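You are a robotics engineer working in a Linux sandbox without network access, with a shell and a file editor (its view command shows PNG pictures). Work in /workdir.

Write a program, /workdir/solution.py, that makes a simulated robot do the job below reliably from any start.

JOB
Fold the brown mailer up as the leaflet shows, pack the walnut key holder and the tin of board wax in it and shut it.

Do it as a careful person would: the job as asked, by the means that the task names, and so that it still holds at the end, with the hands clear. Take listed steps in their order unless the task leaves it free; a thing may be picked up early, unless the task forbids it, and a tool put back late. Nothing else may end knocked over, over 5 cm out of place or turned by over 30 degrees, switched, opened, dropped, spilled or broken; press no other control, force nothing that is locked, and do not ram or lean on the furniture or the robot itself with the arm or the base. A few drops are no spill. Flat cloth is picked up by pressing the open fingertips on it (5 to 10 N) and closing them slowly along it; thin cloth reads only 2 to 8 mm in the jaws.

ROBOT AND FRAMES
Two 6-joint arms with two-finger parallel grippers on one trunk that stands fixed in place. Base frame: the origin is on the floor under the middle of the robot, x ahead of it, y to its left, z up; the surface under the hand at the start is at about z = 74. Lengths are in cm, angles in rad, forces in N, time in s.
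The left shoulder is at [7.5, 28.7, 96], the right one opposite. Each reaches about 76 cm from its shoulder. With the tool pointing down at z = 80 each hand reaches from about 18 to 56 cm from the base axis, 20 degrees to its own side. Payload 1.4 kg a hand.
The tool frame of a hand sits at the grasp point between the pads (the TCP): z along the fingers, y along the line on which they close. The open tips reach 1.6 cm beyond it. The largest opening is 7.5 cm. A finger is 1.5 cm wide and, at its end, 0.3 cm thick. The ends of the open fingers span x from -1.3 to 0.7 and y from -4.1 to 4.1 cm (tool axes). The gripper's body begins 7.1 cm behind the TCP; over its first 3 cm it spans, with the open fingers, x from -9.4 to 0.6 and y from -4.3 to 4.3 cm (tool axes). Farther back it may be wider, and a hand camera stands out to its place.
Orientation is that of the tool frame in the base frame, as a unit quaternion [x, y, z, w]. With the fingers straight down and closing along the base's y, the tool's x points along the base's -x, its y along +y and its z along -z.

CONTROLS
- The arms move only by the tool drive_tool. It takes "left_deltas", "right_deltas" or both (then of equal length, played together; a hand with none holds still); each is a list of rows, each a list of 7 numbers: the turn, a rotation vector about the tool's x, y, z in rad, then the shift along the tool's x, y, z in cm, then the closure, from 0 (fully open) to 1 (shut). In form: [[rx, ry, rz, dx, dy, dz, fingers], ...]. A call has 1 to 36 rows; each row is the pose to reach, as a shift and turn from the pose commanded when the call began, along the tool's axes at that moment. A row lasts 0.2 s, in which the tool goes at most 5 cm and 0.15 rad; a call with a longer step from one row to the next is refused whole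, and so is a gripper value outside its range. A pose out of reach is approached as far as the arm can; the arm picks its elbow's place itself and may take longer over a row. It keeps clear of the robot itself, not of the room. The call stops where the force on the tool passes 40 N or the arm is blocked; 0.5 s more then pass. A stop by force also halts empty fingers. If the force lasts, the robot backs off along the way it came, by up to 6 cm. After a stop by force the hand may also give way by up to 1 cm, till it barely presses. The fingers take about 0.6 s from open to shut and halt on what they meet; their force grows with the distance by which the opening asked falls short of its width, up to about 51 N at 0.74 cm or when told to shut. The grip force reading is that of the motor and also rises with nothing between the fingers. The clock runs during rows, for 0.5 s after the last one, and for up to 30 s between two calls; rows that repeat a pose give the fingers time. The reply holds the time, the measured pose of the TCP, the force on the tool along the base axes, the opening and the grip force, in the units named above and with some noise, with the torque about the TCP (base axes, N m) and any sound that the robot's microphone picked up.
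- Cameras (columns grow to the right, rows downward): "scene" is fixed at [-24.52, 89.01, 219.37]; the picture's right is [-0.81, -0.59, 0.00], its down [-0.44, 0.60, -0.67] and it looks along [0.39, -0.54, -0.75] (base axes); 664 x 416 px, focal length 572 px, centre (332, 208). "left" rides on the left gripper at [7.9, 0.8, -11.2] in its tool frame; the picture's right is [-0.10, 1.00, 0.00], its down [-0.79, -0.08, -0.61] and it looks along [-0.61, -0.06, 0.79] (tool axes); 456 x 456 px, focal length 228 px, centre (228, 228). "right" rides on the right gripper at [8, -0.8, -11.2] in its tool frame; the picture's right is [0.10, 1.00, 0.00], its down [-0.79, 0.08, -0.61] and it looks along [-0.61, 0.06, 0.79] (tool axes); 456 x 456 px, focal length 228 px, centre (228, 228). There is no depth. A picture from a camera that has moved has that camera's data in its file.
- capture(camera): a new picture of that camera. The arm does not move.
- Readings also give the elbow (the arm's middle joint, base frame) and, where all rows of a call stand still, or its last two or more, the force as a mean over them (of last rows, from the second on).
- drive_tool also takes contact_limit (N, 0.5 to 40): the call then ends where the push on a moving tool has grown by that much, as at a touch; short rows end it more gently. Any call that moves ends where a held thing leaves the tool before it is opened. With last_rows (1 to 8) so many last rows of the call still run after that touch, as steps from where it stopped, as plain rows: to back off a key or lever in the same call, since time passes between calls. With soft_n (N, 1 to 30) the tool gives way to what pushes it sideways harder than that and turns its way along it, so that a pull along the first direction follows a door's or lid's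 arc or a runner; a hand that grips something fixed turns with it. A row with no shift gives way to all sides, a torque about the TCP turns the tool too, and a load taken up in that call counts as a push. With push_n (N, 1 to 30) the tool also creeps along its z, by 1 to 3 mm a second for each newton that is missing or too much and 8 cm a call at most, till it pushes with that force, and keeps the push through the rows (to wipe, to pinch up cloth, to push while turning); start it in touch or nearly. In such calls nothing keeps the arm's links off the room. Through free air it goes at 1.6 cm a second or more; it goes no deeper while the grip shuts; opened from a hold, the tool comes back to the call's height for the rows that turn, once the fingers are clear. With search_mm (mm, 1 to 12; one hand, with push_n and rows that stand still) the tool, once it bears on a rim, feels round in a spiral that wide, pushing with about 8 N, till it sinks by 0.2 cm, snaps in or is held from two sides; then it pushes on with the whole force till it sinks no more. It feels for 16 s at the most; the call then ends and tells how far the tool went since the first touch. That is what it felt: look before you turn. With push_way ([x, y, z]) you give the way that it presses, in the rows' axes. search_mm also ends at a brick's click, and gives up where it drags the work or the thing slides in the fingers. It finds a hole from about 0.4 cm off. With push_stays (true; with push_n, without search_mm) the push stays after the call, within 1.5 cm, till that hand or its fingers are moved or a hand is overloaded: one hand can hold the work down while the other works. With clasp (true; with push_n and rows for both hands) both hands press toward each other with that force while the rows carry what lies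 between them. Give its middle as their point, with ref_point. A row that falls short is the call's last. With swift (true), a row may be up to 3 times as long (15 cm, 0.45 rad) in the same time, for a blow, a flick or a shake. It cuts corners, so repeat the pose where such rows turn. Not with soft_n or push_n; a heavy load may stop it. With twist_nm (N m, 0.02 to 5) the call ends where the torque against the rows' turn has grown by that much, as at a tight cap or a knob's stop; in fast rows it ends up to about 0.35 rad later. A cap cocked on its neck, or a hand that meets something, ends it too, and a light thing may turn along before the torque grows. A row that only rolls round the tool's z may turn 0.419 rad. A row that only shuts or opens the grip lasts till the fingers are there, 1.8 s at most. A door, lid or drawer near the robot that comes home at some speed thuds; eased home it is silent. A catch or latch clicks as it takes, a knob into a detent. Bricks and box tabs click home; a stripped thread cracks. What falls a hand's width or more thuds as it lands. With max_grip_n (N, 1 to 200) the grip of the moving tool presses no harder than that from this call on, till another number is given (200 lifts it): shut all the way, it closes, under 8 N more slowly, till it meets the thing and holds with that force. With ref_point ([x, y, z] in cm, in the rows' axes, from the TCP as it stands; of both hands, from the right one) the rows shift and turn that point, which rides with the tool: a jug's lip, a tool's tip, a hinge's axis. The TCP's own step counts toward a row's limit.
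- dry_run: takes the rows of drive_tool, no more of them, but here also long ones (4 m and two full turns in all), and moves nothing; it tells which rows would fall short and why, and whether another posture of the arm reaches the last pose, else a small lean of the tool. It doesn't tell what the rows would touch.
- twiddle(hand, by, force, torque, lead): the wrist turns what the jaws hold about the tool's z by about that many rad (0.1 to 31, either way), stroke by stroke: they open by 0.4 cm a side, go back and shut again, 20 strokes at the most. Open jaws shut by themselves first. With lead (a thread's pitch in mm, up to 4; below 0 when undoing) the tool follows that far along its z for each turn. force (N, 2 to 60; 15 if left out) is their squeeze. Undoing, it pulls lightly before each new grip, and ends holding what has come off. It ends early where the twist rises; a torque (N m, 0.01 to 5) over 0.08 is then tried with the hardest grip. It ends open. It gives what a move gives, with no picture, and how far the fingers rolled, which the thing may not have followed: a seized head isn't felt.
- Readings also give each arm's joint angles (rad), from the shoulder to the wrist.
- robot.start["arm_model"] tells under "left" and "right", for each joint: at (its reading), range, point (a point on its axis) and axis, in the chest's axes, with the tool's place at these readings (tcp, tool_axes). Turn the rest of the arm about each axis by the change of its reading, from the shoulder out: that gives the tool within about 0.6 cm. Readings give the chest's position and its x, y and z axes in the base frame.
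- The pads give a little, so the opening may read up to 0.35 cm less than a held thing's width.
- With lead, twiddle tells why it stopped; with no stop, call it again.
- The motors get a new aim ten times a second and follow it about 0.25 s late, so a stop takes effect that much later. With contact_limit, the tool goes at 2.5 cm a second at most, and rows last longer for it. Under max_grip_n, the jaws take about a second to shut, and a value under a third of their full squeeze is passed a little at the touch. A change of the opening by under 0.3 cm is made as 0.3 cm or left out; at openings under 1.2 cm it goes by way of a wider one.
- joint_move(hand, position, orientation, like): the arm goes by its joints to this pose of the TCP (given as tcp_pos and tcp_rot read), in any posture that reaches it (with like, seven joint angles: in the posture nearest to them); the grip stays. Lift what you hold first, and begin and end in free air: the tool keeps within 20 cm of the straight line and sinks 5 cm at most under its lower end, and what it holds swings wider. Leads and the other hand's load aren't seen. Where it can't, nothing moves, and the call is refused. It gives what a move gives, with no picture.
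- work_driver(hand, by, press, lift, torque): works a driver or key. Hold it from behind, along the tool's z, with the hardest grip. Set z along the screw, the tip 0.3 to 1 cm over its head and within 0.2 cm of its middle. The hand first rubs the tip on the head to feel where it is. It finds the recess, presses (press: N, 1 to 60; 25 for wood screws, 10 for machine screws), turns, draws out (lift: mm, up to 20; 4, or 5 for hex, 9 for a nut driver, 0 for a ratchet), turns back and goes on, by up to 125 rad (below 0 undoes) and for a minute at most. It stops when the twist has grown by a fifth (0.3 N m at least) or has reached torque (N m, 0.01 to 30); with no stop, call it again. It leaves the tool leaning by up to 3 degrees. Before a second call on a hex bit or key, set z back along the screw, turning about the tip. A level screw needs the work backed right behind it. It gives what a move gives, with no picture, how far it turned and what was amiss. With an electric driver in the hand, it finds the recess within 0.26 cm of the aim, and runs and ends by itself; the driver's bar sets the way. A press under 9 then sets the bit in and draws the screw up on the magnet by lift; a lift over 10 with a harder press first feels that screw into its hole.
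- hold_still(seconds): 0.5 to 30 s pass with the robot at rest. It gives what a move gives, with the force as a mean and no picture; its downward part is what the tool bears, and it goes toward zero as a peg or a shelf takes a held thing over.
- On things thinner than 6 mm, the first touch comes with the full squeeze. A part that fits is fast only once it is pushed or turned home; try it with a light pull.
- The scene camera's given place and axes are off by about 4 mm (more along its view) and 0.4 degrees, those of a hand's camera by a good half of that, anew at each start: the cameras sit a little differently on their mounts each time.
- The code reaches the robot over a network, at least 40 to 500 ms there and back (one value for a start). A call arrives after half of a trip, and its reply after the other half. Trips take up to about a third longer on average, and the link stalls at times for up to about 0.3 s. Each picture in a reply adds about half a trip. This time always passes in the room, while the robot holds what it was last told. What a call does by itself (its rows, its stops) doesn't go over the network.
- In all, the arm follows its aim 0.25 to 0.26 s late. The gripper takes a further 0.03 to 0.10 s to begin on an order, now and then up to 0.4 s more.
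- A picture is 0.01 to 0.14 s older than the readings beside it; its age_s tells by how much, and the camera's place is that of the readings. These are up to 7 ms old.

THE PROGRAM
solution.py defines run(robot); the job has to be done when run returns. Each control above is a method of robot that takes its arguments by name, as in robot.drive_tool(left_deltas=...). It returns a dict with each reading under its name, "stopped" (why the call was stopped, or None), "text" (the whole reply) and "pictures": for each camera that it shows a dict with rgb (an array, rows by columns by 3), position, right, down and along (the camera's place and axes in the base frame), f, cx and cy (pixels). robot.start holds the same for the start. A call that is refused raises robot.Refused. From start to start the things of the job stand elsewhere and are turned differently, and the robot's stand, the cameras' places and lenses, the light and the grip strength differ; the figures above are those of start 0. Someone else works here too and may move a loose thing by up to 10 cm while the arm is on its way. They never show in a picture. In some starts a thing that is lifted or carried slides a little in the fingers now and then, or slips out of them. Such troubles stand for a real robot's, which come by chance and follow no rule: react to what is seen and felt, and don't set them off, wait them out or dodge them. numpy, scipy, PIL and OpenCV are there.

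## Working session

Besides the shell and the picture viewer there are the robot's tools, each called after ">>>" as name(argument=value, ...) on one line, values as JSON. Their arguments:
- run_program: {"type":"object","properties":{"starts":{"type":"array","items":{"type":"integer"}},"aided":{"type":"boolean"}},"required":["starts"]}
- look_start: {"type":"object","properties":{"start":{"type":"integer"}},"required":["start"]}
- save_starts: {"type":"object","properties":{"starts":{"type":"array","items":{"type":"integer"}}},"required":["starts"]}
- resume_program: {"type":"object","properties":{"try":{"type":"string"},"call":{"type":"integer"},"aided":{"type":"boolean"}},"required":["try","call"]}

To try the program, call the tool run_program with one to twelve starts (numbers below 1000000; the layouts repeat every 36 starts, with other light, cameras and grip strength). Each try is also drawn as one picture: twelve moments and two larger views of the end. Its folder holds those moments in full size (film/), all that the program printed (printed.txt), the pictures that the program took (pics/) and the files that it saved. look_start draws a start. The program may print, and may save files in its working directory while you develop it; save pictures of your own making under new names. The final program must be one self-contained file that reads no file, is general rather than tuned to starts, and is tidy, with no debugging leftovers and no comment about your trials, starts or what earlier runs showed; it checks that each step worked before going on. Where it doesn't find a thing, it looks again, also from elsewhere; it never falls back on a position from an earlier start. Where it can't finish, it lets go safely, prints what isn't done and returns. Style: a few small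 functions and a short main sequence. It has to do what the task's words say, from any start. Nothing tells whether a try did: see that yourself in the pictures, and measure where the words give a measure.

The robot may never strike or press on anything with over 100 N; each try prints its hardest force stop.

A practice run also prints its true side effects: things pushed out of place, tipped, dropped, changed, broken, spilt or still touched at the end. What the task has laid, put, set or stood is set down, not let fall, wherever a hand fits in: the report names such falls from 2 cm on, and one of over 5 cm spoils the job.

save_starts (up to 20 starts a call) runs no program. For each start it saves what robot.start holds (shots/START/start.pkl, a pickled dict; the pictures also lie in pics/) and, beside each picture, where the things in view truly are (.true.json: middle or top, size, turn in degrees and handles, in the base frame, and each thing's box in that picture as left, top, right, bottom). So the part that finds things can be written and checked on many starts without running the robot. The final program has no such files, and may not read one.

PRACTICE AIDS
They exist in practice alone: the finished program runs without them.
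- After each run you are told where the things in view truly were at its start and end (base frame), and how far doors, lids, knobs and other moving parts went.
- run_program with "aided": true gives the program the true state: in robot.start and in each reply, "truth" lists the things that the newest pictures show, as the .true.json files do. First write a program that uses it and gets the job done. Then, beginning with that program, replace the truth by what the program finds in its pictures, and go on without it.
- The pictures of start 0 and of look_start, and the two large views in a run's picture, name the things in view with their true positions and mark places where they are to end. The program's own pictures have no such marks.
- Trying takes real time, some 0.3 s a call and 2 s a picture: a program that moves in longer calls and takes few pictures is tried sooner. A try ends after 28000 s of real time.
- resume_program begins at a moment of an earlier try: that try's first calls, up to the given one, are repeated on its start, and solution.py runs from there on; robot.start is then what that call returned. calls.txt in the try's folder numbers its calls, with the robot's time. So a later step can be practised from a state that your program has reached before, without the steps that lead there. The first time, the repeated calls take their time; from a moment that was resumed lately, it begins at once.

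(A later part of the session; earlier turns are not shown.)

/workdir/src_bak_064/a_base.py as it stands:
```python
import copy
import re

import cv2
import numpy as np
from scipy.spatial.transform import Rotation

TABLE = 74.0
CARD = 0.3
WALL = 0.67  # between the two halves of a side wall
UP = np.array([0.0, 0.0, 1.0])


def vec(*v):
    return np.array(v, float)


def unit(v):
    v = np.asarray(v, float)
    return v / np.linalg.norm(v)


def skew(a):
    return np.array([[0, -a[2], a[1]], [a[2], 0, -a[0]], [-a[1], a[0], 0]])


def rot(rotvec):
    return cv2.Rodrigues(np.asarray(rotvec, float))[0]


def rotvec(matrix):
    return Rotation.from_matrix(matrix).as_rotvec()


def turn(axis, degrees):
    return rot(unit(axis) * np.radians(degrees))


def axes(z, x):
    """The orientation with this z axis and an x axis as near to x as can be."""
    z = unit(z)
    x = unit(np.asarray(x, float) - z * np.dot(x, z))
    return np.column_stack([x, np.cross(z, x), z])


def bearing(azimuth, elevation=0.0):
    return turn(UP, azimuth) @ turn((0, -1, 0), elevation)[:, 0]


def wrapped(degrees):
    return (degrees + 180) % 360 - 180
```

View /workdir/view/a.png

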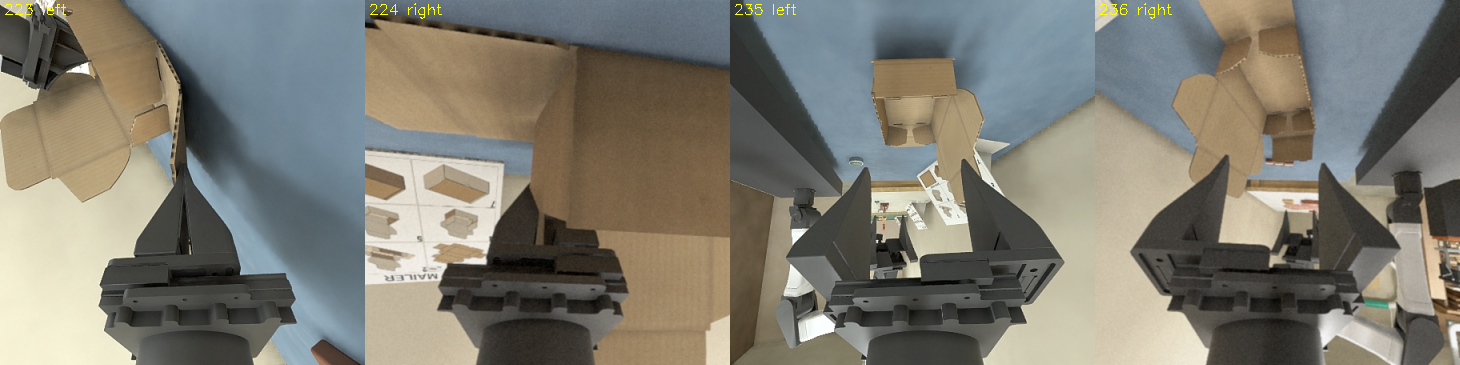

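```bash
cd /workdir; wc -l src/*.py dev/dbg.py; cat src/a_base.py src/d_arm.py
```

```text
   57 src/a_base.py
   94 src/b_model.py
  204 src/c_vision.py
   59 src/c_wares.py
  194 src/d_arm.py
  213 src/e_cell.py
  171 src/f_moves.py
  335 src/g_fold.py
  110 src/h_pack.py
  111 src/i_lid.py
   97 src/j_job.py
   96 dev/dbg.py
 1741 total
import copy
import re
from collections import Counter
from contextlib import suppress
from itertools import product

import cv2
import numpy as np
from scipy.spatial.transform import Rotation

TABLE = 74.0
CARD = 0.3
WALL = 0.67  # between the two halves of a side wall
MIDDLE = 6.0  # the y at which both hands work well over the box
UP = np.array([0.0, 0.0, 1.0])


def vec(*v):
    return np.array(v, float)


def unit(v):
    v = np.asarray(v, float)
    return v / np.linalg.norm(v)


def skew(a):
    return np.array([[0, -a[2], a[1]], [a[2], 0, -a[0]], [-a[1], a[0], 0]])


def rot(rotvec):
    return cv2.Rodrigues(np.asarray(rotvec, float))[0]


def rotvec(matrix):
    return Rotation.from_matrix(matrix).as_rotvec()


def turn(axis, degrees):
    return rot(unit(axis) * np.radians(degrees))


def axes(z, x):
    """The orientation with this z axis and an x axis as near to x as can be."""
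    z = unit(z)
    x = unit(np.asarray(x, float) - z * np.dot(x, z))
    return np.column_stack([x, np.cross(z, x), z])


def bearing(azimuth, elevation=0.0):
    return turn(UP, azimuth) @ turn((0, -1, 0), elevation)[:, 0]


def wrapped(degrees):
    return (degrees + 180) % 360 - 180


JOINTS = [0, 1, 3, 4, 5, 6]
STIFFNESS = vec(8000, 8000, 8000, 1000, 1000, 1000)  # N cm per rad, of the motors
GIVE = vec(0.1, 0.06, 0.06, 0.1, 0.1, 0.1)  # how much more each joint yields than its motor reads
LAG = vec(0.0045, 0.015, 0.009, 0.009, 0.01, 0.008)  # rad by which friction holds each joint back
MOST_BEYOND = 11.5  # cm that a command may lie beyond the tool, before the robot takes the arm for blocked
TIP = vec(0, 0, 1.6)
HAND_CORNERS = vec((8.8, 0, -12), (0, 4.5, -5), (0, -4.5, -5), (-9, 4.5, -6), (-9, -4.5, -6), (-4, 0, -16))
TRUNK = 16.4, 86.7  # x and z of the upper front edge of the plate that bears the arms


class Stuck(Exception):
    """A step can't be done."""


class Hand:
    """One arm: its kinematics, what is known of their errors, and the pose it is aimed at."""

    def __init__(self, start, name):
        model, chest = start['arm_model'][name], vec(*start['chest position'])
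        self.name, self.side = name, 1 if name == 'right' else -1
        self.zero, self.limits = np.array(model['at'])[JOINTS], np.array(model['range'])[JOINTS]
        self.pivots, self.hinges = np.array(model['point'])[JOINTS] + chest, np.array([unit(model['axis'][j]) for j in JOINTS])
        self.home = model['tcp'] + chest, Rotation.from_matrix(np.array(model['tool_axes']).T).as_matrix()
        self.errors = np.zeros(18)  # joint offsets; shift and turn of the camera on its mount; and of the arm's base
        self.errors[16] = -0.014
        self.read(start)
        eye, camera = camera_pose(start['pictures'][name])
        self.mount = self.read_pose[1].T @ (eye - self.read_pose[0]), self.read_pose[1].T @ camera
        self.sent, self.sent_joints, self.play, self.trim = self.read_pose, self.joints, np.zeros(6), np.zeros(6)
        self.aim, self.point, self.push, self.gap = self.true_joints(self.joints), TIP, np.zeros(3), 7.5
        self.adrift = False  # whether the robot may have another aim than was sent
        self.hold = None  # the panel in its fingers, and where and how they lie on it
        self.load = None  # or the item

    def read(self, reply):
        self.read_pose = vec(*reply[self.name + '_tcp_pos']), Rotation.from_quat(reply[self.name + '_tcp_rot']).as_matrix()
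        self.joints = self.solve(*self.read_pose, np.array(reply[self.name + '_joint angles'])[JOINTS])[0]
        self.width = reply[self.name + '_grip_width']

    def chain(self, joints):
        """The tool's place and axes, and each joint's place and axis."""
        spin, shift, pivots, hinges = np.eye(3), np.zeros(3), [], []
        for hinge, pivot, angle in zip(self.hinges, self.pivots, joints - self.zero):
            pivots.append(spin @ pivot + shift)
            hinges.append(spin @ hinge)
            bend = rot(hinge * angle)
            spin, shift = spin @ bend, shift + spin @ (pivot - bend @ pivot)
        return spin @ self.home[0] + shift, spin @ self.home[1], np.array(pivots), np.array(hinges)

    def jacobian(self, joints, point=np.zeros(3)):
        place, tool, pivots, hinges = self.chain(joints)
        return np.vstack([np.cross(hinges, place + tool @ point - pivots).T, hinges.T])

    def solve(self, place, tool, joints, margin=-1.0):
        """Joint angles for a tool pose, near the given ones, and by how much it is missed (cm, rad).

        Where a joint would come within the margin of its end, the fingertips keep their place and the tool leans."""
        low, high = self.limits[:, 0] + margin, self.limits[:, 1] - margin
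        for _ in range(30):
            at, facing, pivots, hinges = self.chain(joints)
            tip, free = at + facing @ TIP, np.ones(6)
            error, slope = np.r_[place + tool @ TIP - tip, cv2.Rodrigues(tool @ facing.T)[0].ravel()], np.vstack([np.cross(hinges, tip - pivots).T, hinges.T])
            for _ in range(2):
                weighted = (slope * free).T * vec(1, 1, 1, 16, 16, 16)
                step = np.linalg.solve(weighted @ (slope * free) + 0.02 * np.eye(6), weighted @ error)
                free = free * ~(((joints <= low) & (step < 0)) | ((joints >= high) & (step > 0)))
            joints = np.clip(joints + step * 0.3 / max(0.3, np.abs(step).max()), low, high)
            if np.abs(step).max() < 1e-4:
                break
        return joints, np.linalg.norm(error.reshape(2, 3), axis=1)

    def droop(self, joints):
        """By how much the arm's weight bends its joints beyond the readings."""
        place, tool, pivots, hinges = self.chain(joints)
        weights = [(2, pivots[1:3].mean(0), 13), (3, pivots[2:4].mean(0), 10), (4, pivots[3:5].mean(0), 4.5), (6, place + tool @ vec(-4, 0, -10), 10)]
        torque = sum(-weight * np.cross(hinges, middle - pivots)[:, 2] * (np.arange(6) < count) for count, middle, weight in weights)
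        return GIVE * torque / STIFFNESS

    def true_joints(self, joints):
        return joints + self.errors[:6] + self.droop(joints)

    def placed(self, joints):
        """The tool's true pose at these true joint angles."""
        (place, tool), base = self.chain(joints)[:2], rot(self.errors[15:])
        return self.pivots[1] + self.errors[12:15] + base @ (place - self.pivots[1]), base @ tool

    def reach(self, place, tool, joints):
        """The true joint angles for a true pose of the tool, and whether the arm gets there or nearly."""
        base = rot(-self.errors[15:])
        joints, miss = self.solve(self.pivots[1] + base @ (place - self.errors[12:15] - self.pivots[1]), base @ tool, joints, 0.07)
        return joints, bool(np.all(miss < (0.5, 0.3)))

    def posture(self, at, tool, point=TIP):
        """The joint angles that bring a point of the tool to a pose, or None where there are none."""
        found = [self.reach(at - tool @ vec(*point), tool, vec(0.5, 0.8, 1.2, 0.8, 1.57, roll)) for roll in (0.0, 1.5, -1.5)]
        return min((joints for joints, reached in found if reached), key=lambda joints: np.abs(self.placed(joints)[1] - tool).sum(), default=None)

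    def fits(self, at, tool, slack):
        """Whether the fingertips get to a pose, leaning by no more than the slack, with the hand clear of the trunk."""
        joints = self.posture(at, tool)
        if joints is None or joints[2] < 0.3:
            return False
        place, facing = self.placed(joints)
        x, _, z = (place + HAND_CORNERS @ facing.T).T
        return np.linalg.norm(rotvec(facing @ tool.T)) < slack and np.hypot((x - TRUNK[0]).clip(0), (z - TRUNK[1]).clip(0)).min() > 3.2

    def actual(self, joints):
        """The true joint angles at these readings, under the present command."""
        return self.true_joints(joints) - GIVE * (self.sent_joints - joints)

    def pose(self, point=None):
        """Where a point of the tool truly is, and the tool's axes."""
        place, tool = self.placed(self.actual(self.joints))
        return place + tool @ (self.point if point is None else point), tool

    def aimed(self, point=None):
        place, tool = self.placed(self.aim)
        return place + tool @ (self.point if point is None else point), tool

    def force(self):
        """The force with which the tool's point presses, judged by how far the joints lag."""
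        slope = self.jacobian(self.joints, self.point)[:3].T / (LAG * STIFFNESS)[:, None]
        return np.linalg.lstsq(slope, (self.sent_joints - self.trim - self.joints) / LAG, rcond=None)[0]

    def camera(self, joints):
        """The camera's true pose at these readings, and how it changes with the errors."""
        joints, offset = self.actual(joints), self.mount[0] + self.errors[6:9]
        place, tool = self.placed(joints)
        eye, by_base = place + tool @ offset, np.eye(6)
        by_base[:3, 3:] = skew(self.pivots[1] - eye)
        return eye, tool @ rot(self.errors[9:12]) @ self.mount[1], np.hstack([self.jacobian(joints, offset), np.kron(np.eye(2), tool), by_base])

    def command(self, joints, push):
        """The joint angles to ask for, so that the arm truly gets to these and presses with this force."""
        self.play = np.clip(self.play + (joints - self.aim) / 0.002, -1, 1)
        self.aim, self.push = joints, push
        beyond = self.jacobian(joints, self.point)[:3].T @ push / STIFFNESS
        beyond *= MOST_BEYOND / max(MOST_BEYOND, np.linalg.norm(self.jacobian(joints)[:3] @ beyond))
        return 2 * joints - self.true_joints(joints) + (beyond + 0.8 * LAG * self.play) * (1 + GIVE) + self.trim

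    def plan(self, steps, speed):
        """Rows of (joint angles, gap) through the steps: dicts with any of at, tool, point, gap, push, rows, joints."""
        rows = []
        for step in steps:
            self.point, self.gap = vec(*step.get('point', self.point)), step.get('gap', self.gap)
            (place, tool), joints, push = self.aimed(), self.aim, self.push
            if 'joints' in step:
                way = [joints + (step['joints'] - joints) * k for k in shares(np.abs(step['joints'] - joints).max() / 0.04 / speed)]
            else:
                shift, spin = step.get('at', place) - place, rotvec(step.get('tool', tool) @ tool.T)
                way = []
                for k in shares(max(np.linalg.norm(shift) / speed, np.linalg.norm(spin) * 25 / speed, step.get('rows', 1))):
                    facing = rot(spin * k) @ tool
                    joints, reached = self.reach(place + shift * k - facing @ self.point, facing, joints)
                    if not reached:
                        raise Stuck(f'the {self.name} hand does not reach {np.round(place + shift * k, 1)} {joints}')
                    way.append(joints)
            more = vec(*step.get('push', (0, 0, 0))) - push
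            rows += [(self.command(q, push + more * k), self.gap) for q, k in zip(way, shares(len(way)))]
        return self.spaced(rows)

    def spaced(self, rows):
        """The rows, with more put between those that are too far apart."""
        spaced, last = [], self.sent_joints
        for joints, gap in rows:
            change = self.jacobian((joints + last) / 2) @ (joints - last)
            parts = shares(max(np.linalg.norm(change[:3]) / 4.4, np.linalg.norm(change[3:]) / 0.13))
            spaced += [(last + (joints - last) * k, gap) for k in parts]
            last = joints
        return spaced

    def deltas(self, rows):
        place, tool = self.sent
        poses = [self.chain(joints)[:2] for joints, _ in rows]
        self.sent, self.sent_joints = poses[-1], rows[-1][0]
        return [np.r_[rotvec(tool.T @ facing), tool.T @ (at - place), np.clip(1 - gap / 7.5, 0, 1)].tolist() for (at, facing), (_, gap) in zip(poses, rows)]

    def resumed(self, rows):
        """The rows that are left, to go on with them from where the arm was stopped."""
        rows = rows or [(self.sent_joints, self.gap)]
        self.sent, self.sent_joints, self.adrift = self.read_pose, self.joints, True
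        return self.spaced(rows)

    def halted(self, joints):
        """Note that a move has ended early, with about these joint angles asked for."""
        self.sent, self.sent_joints, self.adrift = self.chain(joints)[:2], joints, True
        self.aim, self.push = self.true_joints(self.joints), np.zeros(3)


def shares(count):
    count = max(1, int(np.ceil(count)))
    return np.arange(1, count + 1) / count
```

```bash
cd /workdir; cat src/b_model.py src/e_cell.py
```

```text
# The mailer, laid flat: u to the right, v toward the lid, from the middle of its floor.
def both_sides(half):
    return half + [(-u, v) for u, v in half[::-1]]


def flat_panels():
    """name: (parent, a point of the crease, the way from the crease into the panel, outline)"""
    notch = [(np.sin(a), -12.2 + np.cos(a)) for a in np.radians([15, 45, 70, 90])]
    panels = {
        'floor': (None, None, None, both_sides([(9.82, -5.9), (9.82, 5.9)])),
        'front': ('floor', (0, -5.9), (0, -1), both_sides(notch + [(9.48, -12.2), (9.48, -5.9)])),
        'back': ('floor', (0, 5.9), (0, 1), both_sides([(9.48, 5.9), (9.48, 12.19)])),
        'lid': ('back', (0, 12.19), (0, 1), both_sides([(8.68, 12.19), (8.68, 23.64)])),
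        'tuck': ('lid', (0, 23.64), (0, 1), both_sides([(8.33, 23.64), (8.33, 27.4), (7.65, 28.7), (6.3, 29.25)])),
    }
    ear = [(9.48, 6.25), (14.6, 6.25), (15.0, 6.65), (15.0, 10.45), (12.5, 11.77), (9.48, 12.0)]
    tabs = [(22.9, -4), (23.15, -4), (23.15, -2), (22.9, -2), (22.9, 2), (23.15, 2), (23.15, 4), (22.9, 4)]
    sided = {
        'front ear': ('front', 9.48, [(u, -v) for u, v in ear]),
        'back ear': ('back', 9.48, ear),
        'outer': ('floor', 9.82, [(9.82, -6.03), (16.13, -6.03), (16.13, 6.03), (9.82, 6.03)]),
        'top': ('outer', 16.13, [(16.13, -5.6), (16.8, -5.6), (16.8, 5.6), (16.13, 5.6)]),
        'inner': ('top', 16.8, [(16.8, -5.6), (22.9, -5.35)] + tabs + [(22.9, 5.35), (16.8, 5.6)]),
        'wing': ('lid', 8.68, [(8.68, 12.35), (10.6, 13.1), (12.6, 14.85), (14.15, 17.2), (14.15, 20.95), (8.68, 22.95)]),
    }
    for side in (1, -1):
        for name, (parent, crease, outline) in sided.items():
            parent = parent if parent in panels else (parent, side)
            panels[name, side] = (parent, (side * crease, 0), (side, 0), [(side * u, v) for u, v in outline])
    return panels


PANELS = flat_panels()
NAMES = list(PANELS)
SLOTS = [[(s * u, c + v) for u, v in ((8.97, -1.2), (8.97, 1.2), (9.33, 1.2), (9.33, -1.2))] for s in (1, -1) for c in (3, -3)]
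GRID, GRID_CORNER = 20, vec(-25, -14)


def panel_map():
    grid = np.full((45 * GRID, 50 * GRID), -1, np.int32)
    for index, outline in [(i, p[3]) for i, p in enumerate(PANELS.values())] + [(-1, s) for s in SLOTS]:
        cv2.fillPoly(grid, [np.int32((outline - GRID_CORNER) * GRID * 16)], index, shift=4)
    return grid


PANEL_MAP = panel_map()


def panel_at(flat):
    cell = np.clip(np.round((flat[..., :2] - GRID_CORNER) * GRID), 0, vec(*PANEL_MAP.shape[::-1]) - 1).astype(int)
    return PANEL_MAP[cell[..., 1], cell[..., 0]]


def edge_samples(step=0.4):
    """Points along all panels' outlines: panel, flat place, outward normal, and whether on a crease."""
    rows = []
    for index, outline in [(i, p[3]) for i, p in enumerate(PANELS.values())] + [(0, s) for s in SLOTS]:
        for a, b in zip(np.array(outline), np.roll(outline, -1, 0)):
            count = int(np.linalg.norm(b - a) / step)
            for k in range(count):
                point, normal = a + (b - a) * (k + 0.5) / count, unit(b - a)[::-1] * (1, -1)
                if panel_at(point + 0.1 * normal) == index:
                    normal = -normal
                beyond = panel_at(point + 0.1 * normal)
                if beyond < index:
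                    rows.append((index, *point, 0, *normal, 0, beyond >= 0))
    rows = np.array(rows)
    return rows[:, 0].astype(int), rows[:, 1:4], rows[:, 4:7], rows[:, 7] > 0


EDGE_PANEL, EDGE_POINT, EDGE_NORMAL, EDGE_CREASE = edge_samples()


def panel_poses(angles):
    """Each panel's turn and shift from flat, in the floor's frame, at these crease angles (degrees)."""
    turns, shifts = [np.eye(3)], [np.zeros(3)]
    for (parent, point, way, _), angle in list(zip(PANELS.values(), angles))[1:]:
        i, point, bend = NAMES.index(parent), vec(*point, 0), turn(np.cross(vec(*way, 0), UP), angle)
        turns.append(turns[i] @ bend)
        shifts.append(shifts[i] + turns[i] @ (point - bend @ point))
    return np.array(turns), np.array(shifts)


def first_hit(poses, eye, rays):
    """The panel that each ray meets first (-1: none), and how many ray lengths away."""
    turns, shifts = poses
    origin = np.einsum('pji,pj->pi', turns, eye - shifts)[:, None]
    way = np.einsum('pji,nj->pni', turns, rays)
    reach = -origin[..., 2] / np.where(np.abs(way[..., 2]) < 1e-9, 1e-9, way[..., 2])
    hit = (panel_at(origin + way * reach[..., None]) == np.arange(len(turns))[:, None]) & (reach > 0)
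    reach = np.where(hit, reach, np.inf)
    return np.where(hit.any(0), reach.argmin(0), -1), reach.min(0)


STATE = {'mailer': slice(0, 22), 'left': slice(22, 40), 'right': slice(40, 58), 'scene': slice(58, 64)}
ARM_DOUBT = [0.012, 0.012, 0.012, 0.025, 0.025, 0.06] + [0.25] * 3 + [0.003] * 3 + [0.7, 0.4, 0.2, 0.002, 0.006, 0.002]
PICTURE_DOUBT = vec(0.06, 0.06, 0.06, 0.003, 0.003, 0.003)


class Cell:
    """The robot, and what its pictures have told of the mailer and of its own errors."""

    def __init__(self, robot):
        self.robot = robot
        self.hands = {name: Hand(robot.start, name) for name in ('left', 'right')}
        self.left, self.right = self.hands.values()
        self.scene_errors, self.mailer, self.table = np.zeros(6), Mailer(0, 0, 0), None
        self.wares = dict(zip(self.hands.values(), wares()))
        self.bench = vec(42, 8)  # where the mailer is worked on
        self.clicked = False
        self.fast = []  # the creases that the locked side walls hold square
        self.keeps = 0.68  # the share of a hard bend that the creases keep
        self.doubt = np.diag(np.r_[np.full(22, 1e-4), ARM_DOUBT, ARM_DOUBT, [0.5] * 3, [0.007] * 3] ** 2)

    def other(self, hand):
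        return self.left if hand is self.right else self.right

    def benched(self, yaw, ahead=0.0, y=None):
        """The mailer laid at the working place, or farther ahead, or at another y."""
        return self.mailer.laid(self.bench[0] + ahead, self.bench[1] if y is None else y, yaw)

    def move(self, steps, speed=3.0, **options):
        """Take each hand of the dict through its steps, all at the same time."""
        plans = {hand: hand.plan(way, speed) for hand, way in steps.items()}
        plans = {hand: rows + rows[-1:] * 2 for hand, rows in plans.items()}
        while plans:
            count = min(max(map(len, plans.values())), 36)
            deltas = {hand.name + '_deltas': hand.deltas((rows + rows[-1:] * count)[:count]) for hand, rows in plans.items()}
            reply = self.robot.drive_tool(**deltas, **options)
            for hand in self.hands.values():
                hand.read(reply)
            self.clicked |= 'click' in str(reply.get('heard'))
            let_slip = re.search(r'row (\d+) \((\w+) hand\): the held thing left', reply['stopped'] or '')
            fell_short = re.search(r'\w+ hand out of reach.*?row (\d+).*', reply['text'])
            if let_slip and not self.hands[let_slip[2]].hold:
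                plans = {hand: hand.resumed(plans.get(hand, [])[int(let_slip[1]):]) for hand in self.hands.values()}
            elif reply['stopped']:
                for hand in self.hands.values():
                    hand.halted(hand.joints)
                raise Stuck(reply['stopped'])
            elif fell_short:
                for hand, rows in plans.items():
                    hand.halted(rows[:int(fell_short[1])][-1][0])
                raise Stuck(fell_short[0])
            else:
                plans = {hand: rows[count:] for hand, rows in plans.items() if rows[count:]}

    def anchor(self, hand):
        """Send a free hand's aim anew, in absolute terms."""
        place, tool = hand.sent
        reply = self.robot.joint_move(hand=hand.name, position=place.tolist(), orientation=Rotation.from_matrix(tool).as_quat().tolist(),
                                      like=np.insert(hand.sent_joints, 2, 0).tolist())
        hand.read(reply)
        hand.adrift = False

    def settle(self, hand, rounds=2, near=0.08):
        """Make up for what friction and weight leave between a free hand and its aim."""
        for _ in range(rounds):
            miss = hand.aim - hand.actual(hand.joints)
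            if np.linalg.norm(hand.jacobian(hand.aim, hand.point)[:3] @ miss) < near:
                break
            hand.trim = hand.trim + miss
            self.move({hand: [{}]})

    def unsure(self, place=0.0, yaw=0.0, lift=0.0, creases={}, hung={}):
        """Admit that the mailer may have moved, its creases have bent, or its floor has swung about them (cm, degrees)."""
        spread = np.zeros(len(self.doubt))
        spread[:6] = place, place, lift, lift / 8, lift / 8, np.radians(yaw)
        for name, degrees in creases.items():
            spread[5 + NAMES.index(name)] = np.radians(degrees)
        self.doubt += np.diag(spread ** 2)
        for name, degrees in hung.items():
            (point, axis), way = self.mailer.hinge(name), np.zeros(len(self.doubt))
            way[:6], way[5 + NAMES.index(name)] = np.r_[np.cross(axis, point - self.mailer.place), -axis], 1
            self.doubt += np.outer(way, way) * np.radians(degrees) ** 2

    def fasten(self, *creases):
        for name in creases:
            self.mailer, index = self.mailer.bent(name, 90), 5 + NAMES.index(name)
            self.doubt[index] = self.doubt[:, index] = 1e-8 * (np.arange(len(self.doubt)) == index)
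        self.fast += creases

    def picture(self, camera):
        """A new view, with a function that gives its camera's true pose by what is known of the errors."""
        view = View(self.robot.capture(camera=camera)['pictures'][camera])
        eye, facing = view.eye, view.axes
        if camera == 'scene':
            view.locate = lambda: (eye + self.scene_errors[:3], rot(self.scene_errors[3:]) @ facing, np.eye(6))
        else:
            hand = self.hands[camera]
            tool = facing @ hand.mount[1].T
            joints = hand.solve(eye - tool @ hand.mount[0], tool, hand.joints)[0]
            view.locate = lambda: hand.camera(joints)
        view.camera, (view.eye, view.axes, _) = camera, view.locate()
        return view

    def correct(self, step):
        self.mailer.shift(step[STATE['mailer']])
        self.scene_errors += step[STATE['scene']]
        for name, hand in self.hands.items():
            hand.errors = hand.errors + step[STATE[name]]

    def fit(self, views, rounds=(30, 20, 12, 8, 5, 3, 2, 2)):
        """Correct the mailer and the cameras, within their doubts, till its outline lies on the views' edges."""
        size = len(self.doubt)
        doubt = np.diag(np.r_[np.zeros(size), np.tile(PICTURE_DOUBT ** 2, len(views))])
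        doubt[:size, :size] = self.doubt
        prior, moved = np.linalg.inv(doubt), np.zeros(len(doubt))
        for limit in rounds:
            slopes, offsets = [np.zeros((0, len(doubt)))], [[]]
            for view, own in zip(views, np.arange(size, len(doubt)).reshape(-1, 6)):
                eye, facing, by_errors = view.locate()
                view.eye, view.axes = eye + moved[own[:3]], rot(moved[own[3:]]) @ facing
                points, pixels, normals, panels, behind = self.mailer.edges(view)
                if len(points):
                    rows = np.zeros((len(points), len(doubt)))
                    rows[:, STATE['mailer']], rows[:, own] = self.mailer.slopes(view, points, normals, panels)
                    rows[:, STATE[view.camera]] = rows[:, own] @ by_errors
                    spread = np.clip(1.5 * np.sqrt(np.sum(rows @ doubt * rows, 1)), 2, limit)
                    offset, found = best_offsets(edge_scores(view, pixels, normals, behind, 2 * limit), spread)
                    slopes.append(rows[found])
                    offsets.append(offset[found])
            slopes, offsets, step = np.vstack(slopes), np.concatenate(offsets), np.zeros(len(doubt))
            for scale in np.geomspace(limit, max(limit / 6, 0.6), 6):
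                weighted = slopes.T * (0.15 / scale ** 2 / (1 + ((offsets - slopes @ step) / scale) ** 2) ** 2)
                step = np.linalg.solve(weighted @ slopes + prior, weighted @ offsets - prior @ moved)
            self.correct(step)
            moved += step
        self.doubt = np.linalg.inv(weighted @ slopes + prior)[:size, :size]
        return np.sum(np.abs(offsets - slopes @ step) < 1.2)

    def find_fingertips(self, view):
        """Learn how a hand's camera sits on its mount from where it shows the open fingertips."""
        hand = self.hands[view.camera]
        for side in (1, -1):
            sight = vec(0.52, side * (hand.width / 2 + 0.23), 1.57) - hand.mount[0] - hand.errors[6:9]
            facing = rot(hand.errors[9:12]) @ hand.mount[1]
            x, y, depth = sight @ facing
            guess = view.centre + view.focal * vec(x, y) / depth
            seen = fingertip_pixel(view, guess)
            grad, slope = view.focal / depth * vec((1, 0, -x / depth), (0, 1, -y / depth)) @ facing.T, np.zeros((2, len(self.doubt)))
            slope[:, STATE[hand.name]][:, 6:12] = np.hstack([-grad, grad @ skew(sight)])
            sureness = np.linalg.inv(slope @ self.doubt @ slope.T + 0.6 * np.eye(2))
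            if seen is not None and (seen - guess) @ sureness @ (seen - guess) < 12:
                gain = self.doubt @ slope.T @ sureness
                self.correct(gain @ (seen - guess))
                self.doubt -= gain @ slope @ self.doubt

    def scan(self, views, span, expected, creases, hung):
        """Set each very doubtful crease to the angle that the views bear out best; the largest change."""
        before = self.mailer.angles
        for change, doubts in ((Mailer.hung, hung), (Mailer.bent, creases)):
            for name in [name for name in doubts if doubts[name] > 6]:
                angles = np.r_[self.mailer[name], expected[name] + np.arange(-2.5 * doubts[name], 2.5 * doubts[name] + 1, 3)]
                guesses = [change(self.mailer, name, angle) for angle in angles]
                self.mailer = guesses[np.argmax([sum(guess.support(view, span) for view in views) for guess in guesses] - 1.5 * ((angles - expected[name]) / doubts[name]) ** 2)]
        return np.abs(self.mailer.angles - before).max()

    def match(self, views, place, yaw, lift, creases, hung):
        """Fit the mailer to the views; how well it then agrees with them."""
        expected, doubt = self.mailer.moved(), self.doubt
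        creases = {name: degrees for name, degrees in creases.items() if name not in self.fast}
        for again in range(3):
            if self.scan(views, 2 if again else 5, expected, creases, hung) < 4 and again:
                break
            self.doubt = doubt.copy()
            self.unsure(place, yaw, lift, *({name: min(degrees, 6) for name, degrees in doubts.items()} for doubts in (creases, hung)))
            self.fit(views)
        agreed, denied = self.verdict = sum(map(self.mailer.agreement, views))
        return agreed / (agreed + denied + 8)

    def belief(self):
        return self.mailer.moved(), self.doubt.copy(), self.scene_errors.copy(), self.left.errors, self.right.errors

    def believe(self, belief):
        self.mailer, self.doubt, self.scene_errors, self.left.errors, self.right.errors = copy.deepcopy(belief)

    def best_match(self, views, guesses, *doubts):
        """Fit the mailer from one guess after the other, till it agrees well with the views."""
        expected, tried = self.belief(), []
        for guess in guesses:
            self.believe(expected)
            self.mailer = guess(self.mailer)
            tried.append((self.match(views, *doubts), self.belief()))
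            if tried[-1][0] > 0.72:
                return
        share, best = max(tried, key=lambda one: one[0])
        self.believe(best if share > 0.5 else expected)
        if share <= 0.5:
            raise Stuck('the mailer is not to be seen where it should be')

    def search(self, views):
        """Find the mailer anywhere on the table, however it is turned."""
        guesses = [lambda mailer, some=some: mailer.laid(42, 6, 0).sought(some, 26, 180, 2).sought(some, 2, 6, 1) for some in [views] + [[view] for view in views]]
        self.best_match(views, guesses, 2.5, 5, 0.05, {}, {})

    def look(self, place=0.5, yaw=1.5, lift=0.05, creases={}, hung={}):
        """Find the mailer in new pictures: near where it should be, else farther off, with the scene camera too."""
        views, expected = [self.picture(camera) for camera in self.hands], self.belief()
        if self.match(views, place, yaw, lift, creases, hung) <= 0.72:
            views.append(self.picture('scene'))
            self.believe(expected)
            guesses = [lambda mailer, far=far: mailer.sought(views, *far, 1) for far in ((0, 0), (4, 18), (12, 45))]
            self.best_match(views, guesses, 1, 3, max(lift, 0.3), {**dict.fromkeys(NAMES[1:], 3), **creases}, hung)
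        if np.linalg.norm(self.mailer.place - expected[0].place) > 2.5 + 2 * place and not any(hand.hold for hand in self.hands.values()):
            raise Stuck('the mailer has moved')
        return views
```

```bash
cd /workdir; cat src/f_moves.py; cat src/j_job.py
```

```text
FOLD_GIVES = 17  # degrees that a crease bends without keeping any of it
FOLD_SPRING = 0.0175  # N cm per degree, for each cm of a crease


def rest_angle(cell, bent):
    return cell.keeps * (bent - FOLD_GIVES)


def bend_for(cell, rest):
    return FOLD_GIVES + rest / cell.keeps


def sweep(first, last, step=10):
    return first + (last - first) * shares(abs(last - first) / step)


def face_grip(panel, side, u, v, heading, camera):
    """A hold on a panel by its faces, given as for the right side of the flat mailer.

    The fingertips lie at u, v and point along the heading; the camera stands at +90 or -90 degrees to it."""
    mirror = vec(side, 1, 1)
    return panel, vec(u, v, 0) * mirror, axes(bearing(heading) * mirror, bearing(heading + camera) * mirror)


def hold_pose(mailer, hold):
    spin, shift = mailer.frame(hold[0])
    return dict(at=spin @ hold[1] + shift, tool=spin @ hold[2], point=TIP)


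def backed(pose, distance):
    return dict(pose, at=pose['at'] - distance * pose['tool'][:, 2])


def swing(hand, pose, gap):
    """A step by the joints to a pose."""
    joints = hand.posture(pose['at'], pose['tool'], pose.get('point', TIP))
    if joints is None:
        raise Stuck(f'the {hand.name} hand does not reach {np.round(pose["at"], 1)}')
    return dict(joints=joints, point=pose.get('point', TIP), gap=gap)


def lookout(hand, target, azimuth=105, elevation=38, distance=42):
    """A step to a pose at the hand's own side from which its camera sees the target clear of the fingers."""
    azimuth *= -hand.side
    tool = axes(-bearing(azimuth, elevation + 15), bearing(azimuth))
    return swing(hand, dict(at=target + distance * bearing(azimuth, elevation), tool=tool, point=hand.mount[0]), 7.5)


def stand_by(cell, *hands):
    cell.move({hand: [lookout(hand, cell.mailer.at(0, 0, 3))] for hand in hands})


def shut(cell, hand, panel, **doubts):
    """Close the fingers on a panel and note how they hold it."""
    cell.move({hand: [dict(gap=0, point=TIP, rows=4)]}, max_grip_n=200)
    if hand.width < 0.12:
        raise Stuck(f'the {hand.name} hand missed the {panel}')
    cell.look(**{'creases': {panel: 5}, **doubts})
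    note_hold(cell, hand, panel)


def note_hold(cell, hand, panel):
    (spin, shift), (at, tool) = cell.mailer.frame(panel), hand.pose(TIP)
    spot, facing = spin.T @ (at - shift) * (1, 1, 0) + WALL / 2 * (panel[0] == 'outer') * UP, spin.T @ tool * vec(1, 1, 0)[:, None]
    hand.hold = panel, spot, axes(facing[:, 2], facing[:, 0])


def fork(cell, hand, hold, gap=3.5, run_up=5.0):
    """Bring the open fingers round a panel."""
    pose = hold_pose(cell.mailer, hold)
    cell.move({hand: [swing(hand, dict(pose, at=backed(pose, run_up + 1)['at'] + 3 * UP), gap), backed(pose, run_up)]}, max_grip_n=200)
    cell.look(creases={hold[0]: 2})
    cell.move({hand: [hold_pose(cell.mailer, hold)]}, 1.5)
    cell.settle(hand, 1, 0.2)


def take(cell, hand, hold):
    fork(cell, hand, hold)
    shut(cell, hand, hold[0])


def carry(cell, states, press=0.0, spot=None):
    """Move what the hands hold as it moves through these states, pressing down at the fingers or at a spot of the floor."""

    def step(hand, state):
        pose = hold_pose(state, hand.hold)
        at = state.at(*spot, 0) if spot else pose['at']
        return dict(pose, at=at, point=TIP + (at - pose['at']) @ pose['tool'], push=-press * UP)

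    cell.move({hand: [step(hand, state) for state in states] for hand in cell.hands.values() if hand.hold}, 2.0)
    cell.mailer = states[-1].moved()


def let_go(cell, hand, gap=3.5, back=7.0):
    at, tool = hand.pose(TIP)
    hand.hold = None
    cell.move({hand: [dict(at=at, tool=tool, point=TIP, rows=2), dict(gap=gap, rows=3), dict(at=at - back * tool[:, 2])]}, 2.0)
    hand.trim = np.zeros(6)


def between(first, last):
    """States of the mailer that lead from one to another."""
    spin, bend = rotvec(last.axes @ first.axes.T), last.angles - first.angles
    states = []
    for k in shares(max(np.linalg.norm(spin) / 0.15, np.abs(bend).max() / 10)):
        states.append(first.moved((last.place - first.place) * k, rot(spin * k)))
        states[-1].angles = first.angles + bend * k
    return states


def set_down(cell, goal):
    """Carry the mailer, just off the table, to a place on it."""
    lifted = cell.mailer.moved(1.5 * UP)
    carry(cell, [lifted] + between(lifted, goal.moved(1.5 * UP)) + [goal])


def slanted(mailer, side, azimuth, lean, roll=0):
    """A tool that leans from the vertical toward the azimuth (as for the right side), its camera on that side too."""
    mirror = vec(side, 1, 1)
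    return mailer.axes @ axes(-bearing(azimuth, 90 - lean) * mirror, bearing(azimuth, -lean) * mirror) @ turn(UP, side * roll)


def behind_panel(cell, state, panel, spot, tool, length, rest):
    """The step that sets the shut fingertips on a panel's outer face and bears its crease's spring."""
    normal, (point, axis) = state.frame(panel)[0][:, 2], state.hinge(panel)
    touch = state.on(panel, *spot, 0)
    force = length * FOLD_SPRING * max(state[panel] - max(rest, rest_angle(cell, state[panel])), 0) / np.linalg.norm(np.cross(axis, touch - point))
    return dict(at=touch - normal * (CARD / 2 + np.abs(normal @ tool) @ (0.6, 0.3, 0)), tool=tool, point=TIP, push=force * normal)


def approach(cell, hand, pose, gap, distance=8, aside=0):
    """Swing to a place back from a pose, and go in along the fingers."""
    far = backed(pose, distance)
    cell.move({hand: [swing(hand, dict(far, at=far['at'] + cell.mailer.way(2 * hand.side, -aside, 1)), gap), far, backed(pose, 2)]}, max_grip_n=200)


def press_home(cell, hand, step, way, most=22):
    """Press harder till the fingertips have come as far along the way as the step asks."""
    for _ in range(3):
        miss = step['at'] - hand.pose()[0]
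        if miss @ way < 0.25 or np.linalg.norm(hand.push) > most:
            break
        cell.move({hand: [dict(push=hand.push + 3.5 * miss * min(1, 2 / np.linalg.norm(miss)), rows=2)]})


def push_over(cell, hand, panel, length, way, goal, limit=165, others={}):
    """Bend a crease with the shut fingertips, so far that it comes to rest near the goal.

    The way gives, for some angles of the crease, the spot to push on and the tool's slant, as for the right side."""
    most = min(bend_for(cell, goal), limit)
    for _ in range(4):
        start, rest = cell.mailer, cell.mailer[panel]

        def step(angle):
            u, v, *slant = [np.interp(angle, list(way), part) for part in zip(*way.values())]
            return behind_panel(cell, start.bent(panel, angle), panel, (hand.side * u, v), slanted(start, hand.side, *slant), length, rest)

        if rest > goal - 7:
            return
        sprung = max(rest, rest_angle(cell, most))
        approach(cell, hand, step(rest - 26), 0, aside=8 * (PANELS[panel][1][1] >= 0 and PANELS[panel][0] != 'front'))
        there, back = [step(a) for a in sweep(rest - 36, most)], [step(a) for a in sweep(most, sprung - 15, 20)]
        cell.move({hand: there}, 1.5)
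        press_home(cell, hand, there[-1], start.bent(panel, most).frame(panel)[0][:, 2])
        cell.move({hand: back + [backed(back[-1], 7)]}, 1.5)
        cell.mailer = start.bent(panel, (rest + 2 * sprung) / 3)
        cell.look(0.3, 1.5, creases={PANELS[panel][0]: 7, panel: max((sprung - rest) / 3, 7), **others})
        cell.note('rest')
        most = min(most + np.clip((goal - cell.mailer[panel]) / cell.keeps, 0, 15), limit + 12)
    if cell.mailer[panel] < goal - 12:
        raise Stuck(f'the {panel} does not stay bent')
def survey(cell):
    """Find the blank, learn the arms' errors from several views of it, and choose a working place with room."""
    cell.move({hand: [overview(hand, 28, 28)] for hand in cell.hands.values()})
    views = [cell.picture(camera) for camera in (*cell.hands, 'scene')]
    for view in views[:2]:
        cell.find_fingertips(view)
    cell.search(views)
    cell.note('found')
    middle = np.clip(cell.mailer.at(0, 3, 0)[1], -4, 12)
    for x, y, z, yaw, lean in ((36, 20, 94, 0, 20), (35, 14, 86, 50, 25), (39, 16, 88, -45, 30), (30, 18, 84, 0, 10)):
        cell.move({hand: [dict(at=vec(x, middle - hand.side * y, z), tool=turn((0, -1, 0), lean) @ turn((hand.side, 0, 0), 0.6 * lean) @ upright(180 + hand.side * yaw, 0))]
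                   for hand in cell.hands.values()})
        views += cell.look(0.1, 0.3, 0.02)
        for view in views[-2:]:
            if view.camera != 'scene':
                cell.find_fingertips(view)
    for view in views:
        view.eye, view.axes, _ = view.locate()
    cell.table = TableMap(views, cell.mailer)
    x = max(40, cell.table.edge + 10.5)
    cell.bench = vec(x, next((y for y in range(8, 18, 2) if cell.table.room_at(x + 7, y - 8) > 21), 18))
    for item in cell.wares.values():
        any(map(item.spotted, views))


def withdraw(cell, doubts):
    """Set down and let go of whatever is held, draw both hands back and see how the mailer lies."""
    for hand in cell.hands.values():
        with suppress(Stuck):
            if hand.load:
                put(cell, hand, hand.load.origin)
            elif hand.hold:
                carry(cell, between(cell.mailer, cell.mailer.laid()))
    for hand in cell.hands.values():
        at = hand.pose(TIP)[0]
        with suppress(Stuck):
            if hand.hold or at[2] < TABLE + 10 or np.linalg.norm(at - cell.mailer.at(0, 3, 12)) < 15:
                let_go(cell, hand, hand.width + 3 if hand.hold else hand.gap)
    stand_by(cell, *cell.hands.values())
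    for hand in cell.hands.values():
        if hand.adrift:
            cell.anchor(hand)
    cell.mailer = cell.mailer.laid()
    wings = {('wing', side): 9 for side in (1, -1) if cell.mailer['lid'] < 25}
    cell.look(1.5, 5, 0.1, {'back': 3, 'lid': 3, **wings, **doubts})


def steps_left(cell):
    """The steps that the mailer still calls for, in their order: the function, its hand and the creases that it bends."""
    mailer, loose = cell.mailer, [hand for hand in cell.hands.values() if not locked(cell, hand)]
    if max(mailer[ear, side] for ear, side in product(('front ear', 'back ear'), (1, -1))) < 45:
        if mailer['front'] < 8:
            yield from ((park, hand, []) for hand, item in cell.wares.items() if item.place is None or in_the_way(cell, item))
        if mailer['front'] < 55:
            yield fold_front, cell.left, ['front']
        if mailer['back'] < 62:
            yield fold_back, cell.left, ['back', ('back ear', -1), 'front']
        if mailer['front'] < 84:
            yield stand_front, cell.right, ['front']
    for hand in loose:
        ears = [('back ear', hand.side), ('front ear', hand.side)]
        if min(mailer[ear] for ear in ears) < 66:
            yield turn_ears_in, hand, ears
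    yield from ((fold_side, hand, [('outer', hand.side), ('inner', hand.side), 'back']) for hand in loose)
    yield from ((pack, hand, []) for hand, item in cell.wares.items() if not item.packed)
    if mailer['lid'] < 25:
        yield from ((fold_wing, hand, [('wing', hand.side), 'lid']) for hand in (cell.right, cell.left) if mailer['wing', hand.side] < 70)
        if mailer['tuck'] < 35:
            yield fold_tuck, cell.left, ['tuck', 'lid']
    if mailer['lid'] < 68:
        yield shut_lid, cell.left, ['lid']
    if mailer['lid'] < 87:
        yield press_lid, cell.left, ['lid']


def attempt(cell, step, hand, creases):
    """Try a step. Whatever comes of it, end with the hands clear and the mailer seen."""
    doubt = 7
    try:
        step(cell, hand)
    except (Stuck, cell.robot.Refused) as trouble:
        doubt = 30
        cell.told(trouble)
    for _ in range(3):
        with suppress(Stuck, cell.robot.Refused):
            return withdraw(cell, dict.fromkeys(creases, doubt))
        doubt = 30
    raise Stuck('the mailer is lost from sight')


def work(cell):
    tries = Counter()
    while step := next(steps_left(cell), None):
        tries[step[:2]] += 1
        if tries[step[:2]] > 4:
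            raise Stuck(f'{step[0].__name__.replace("_", " ")} fails')
        attempt(cell, *step)
```

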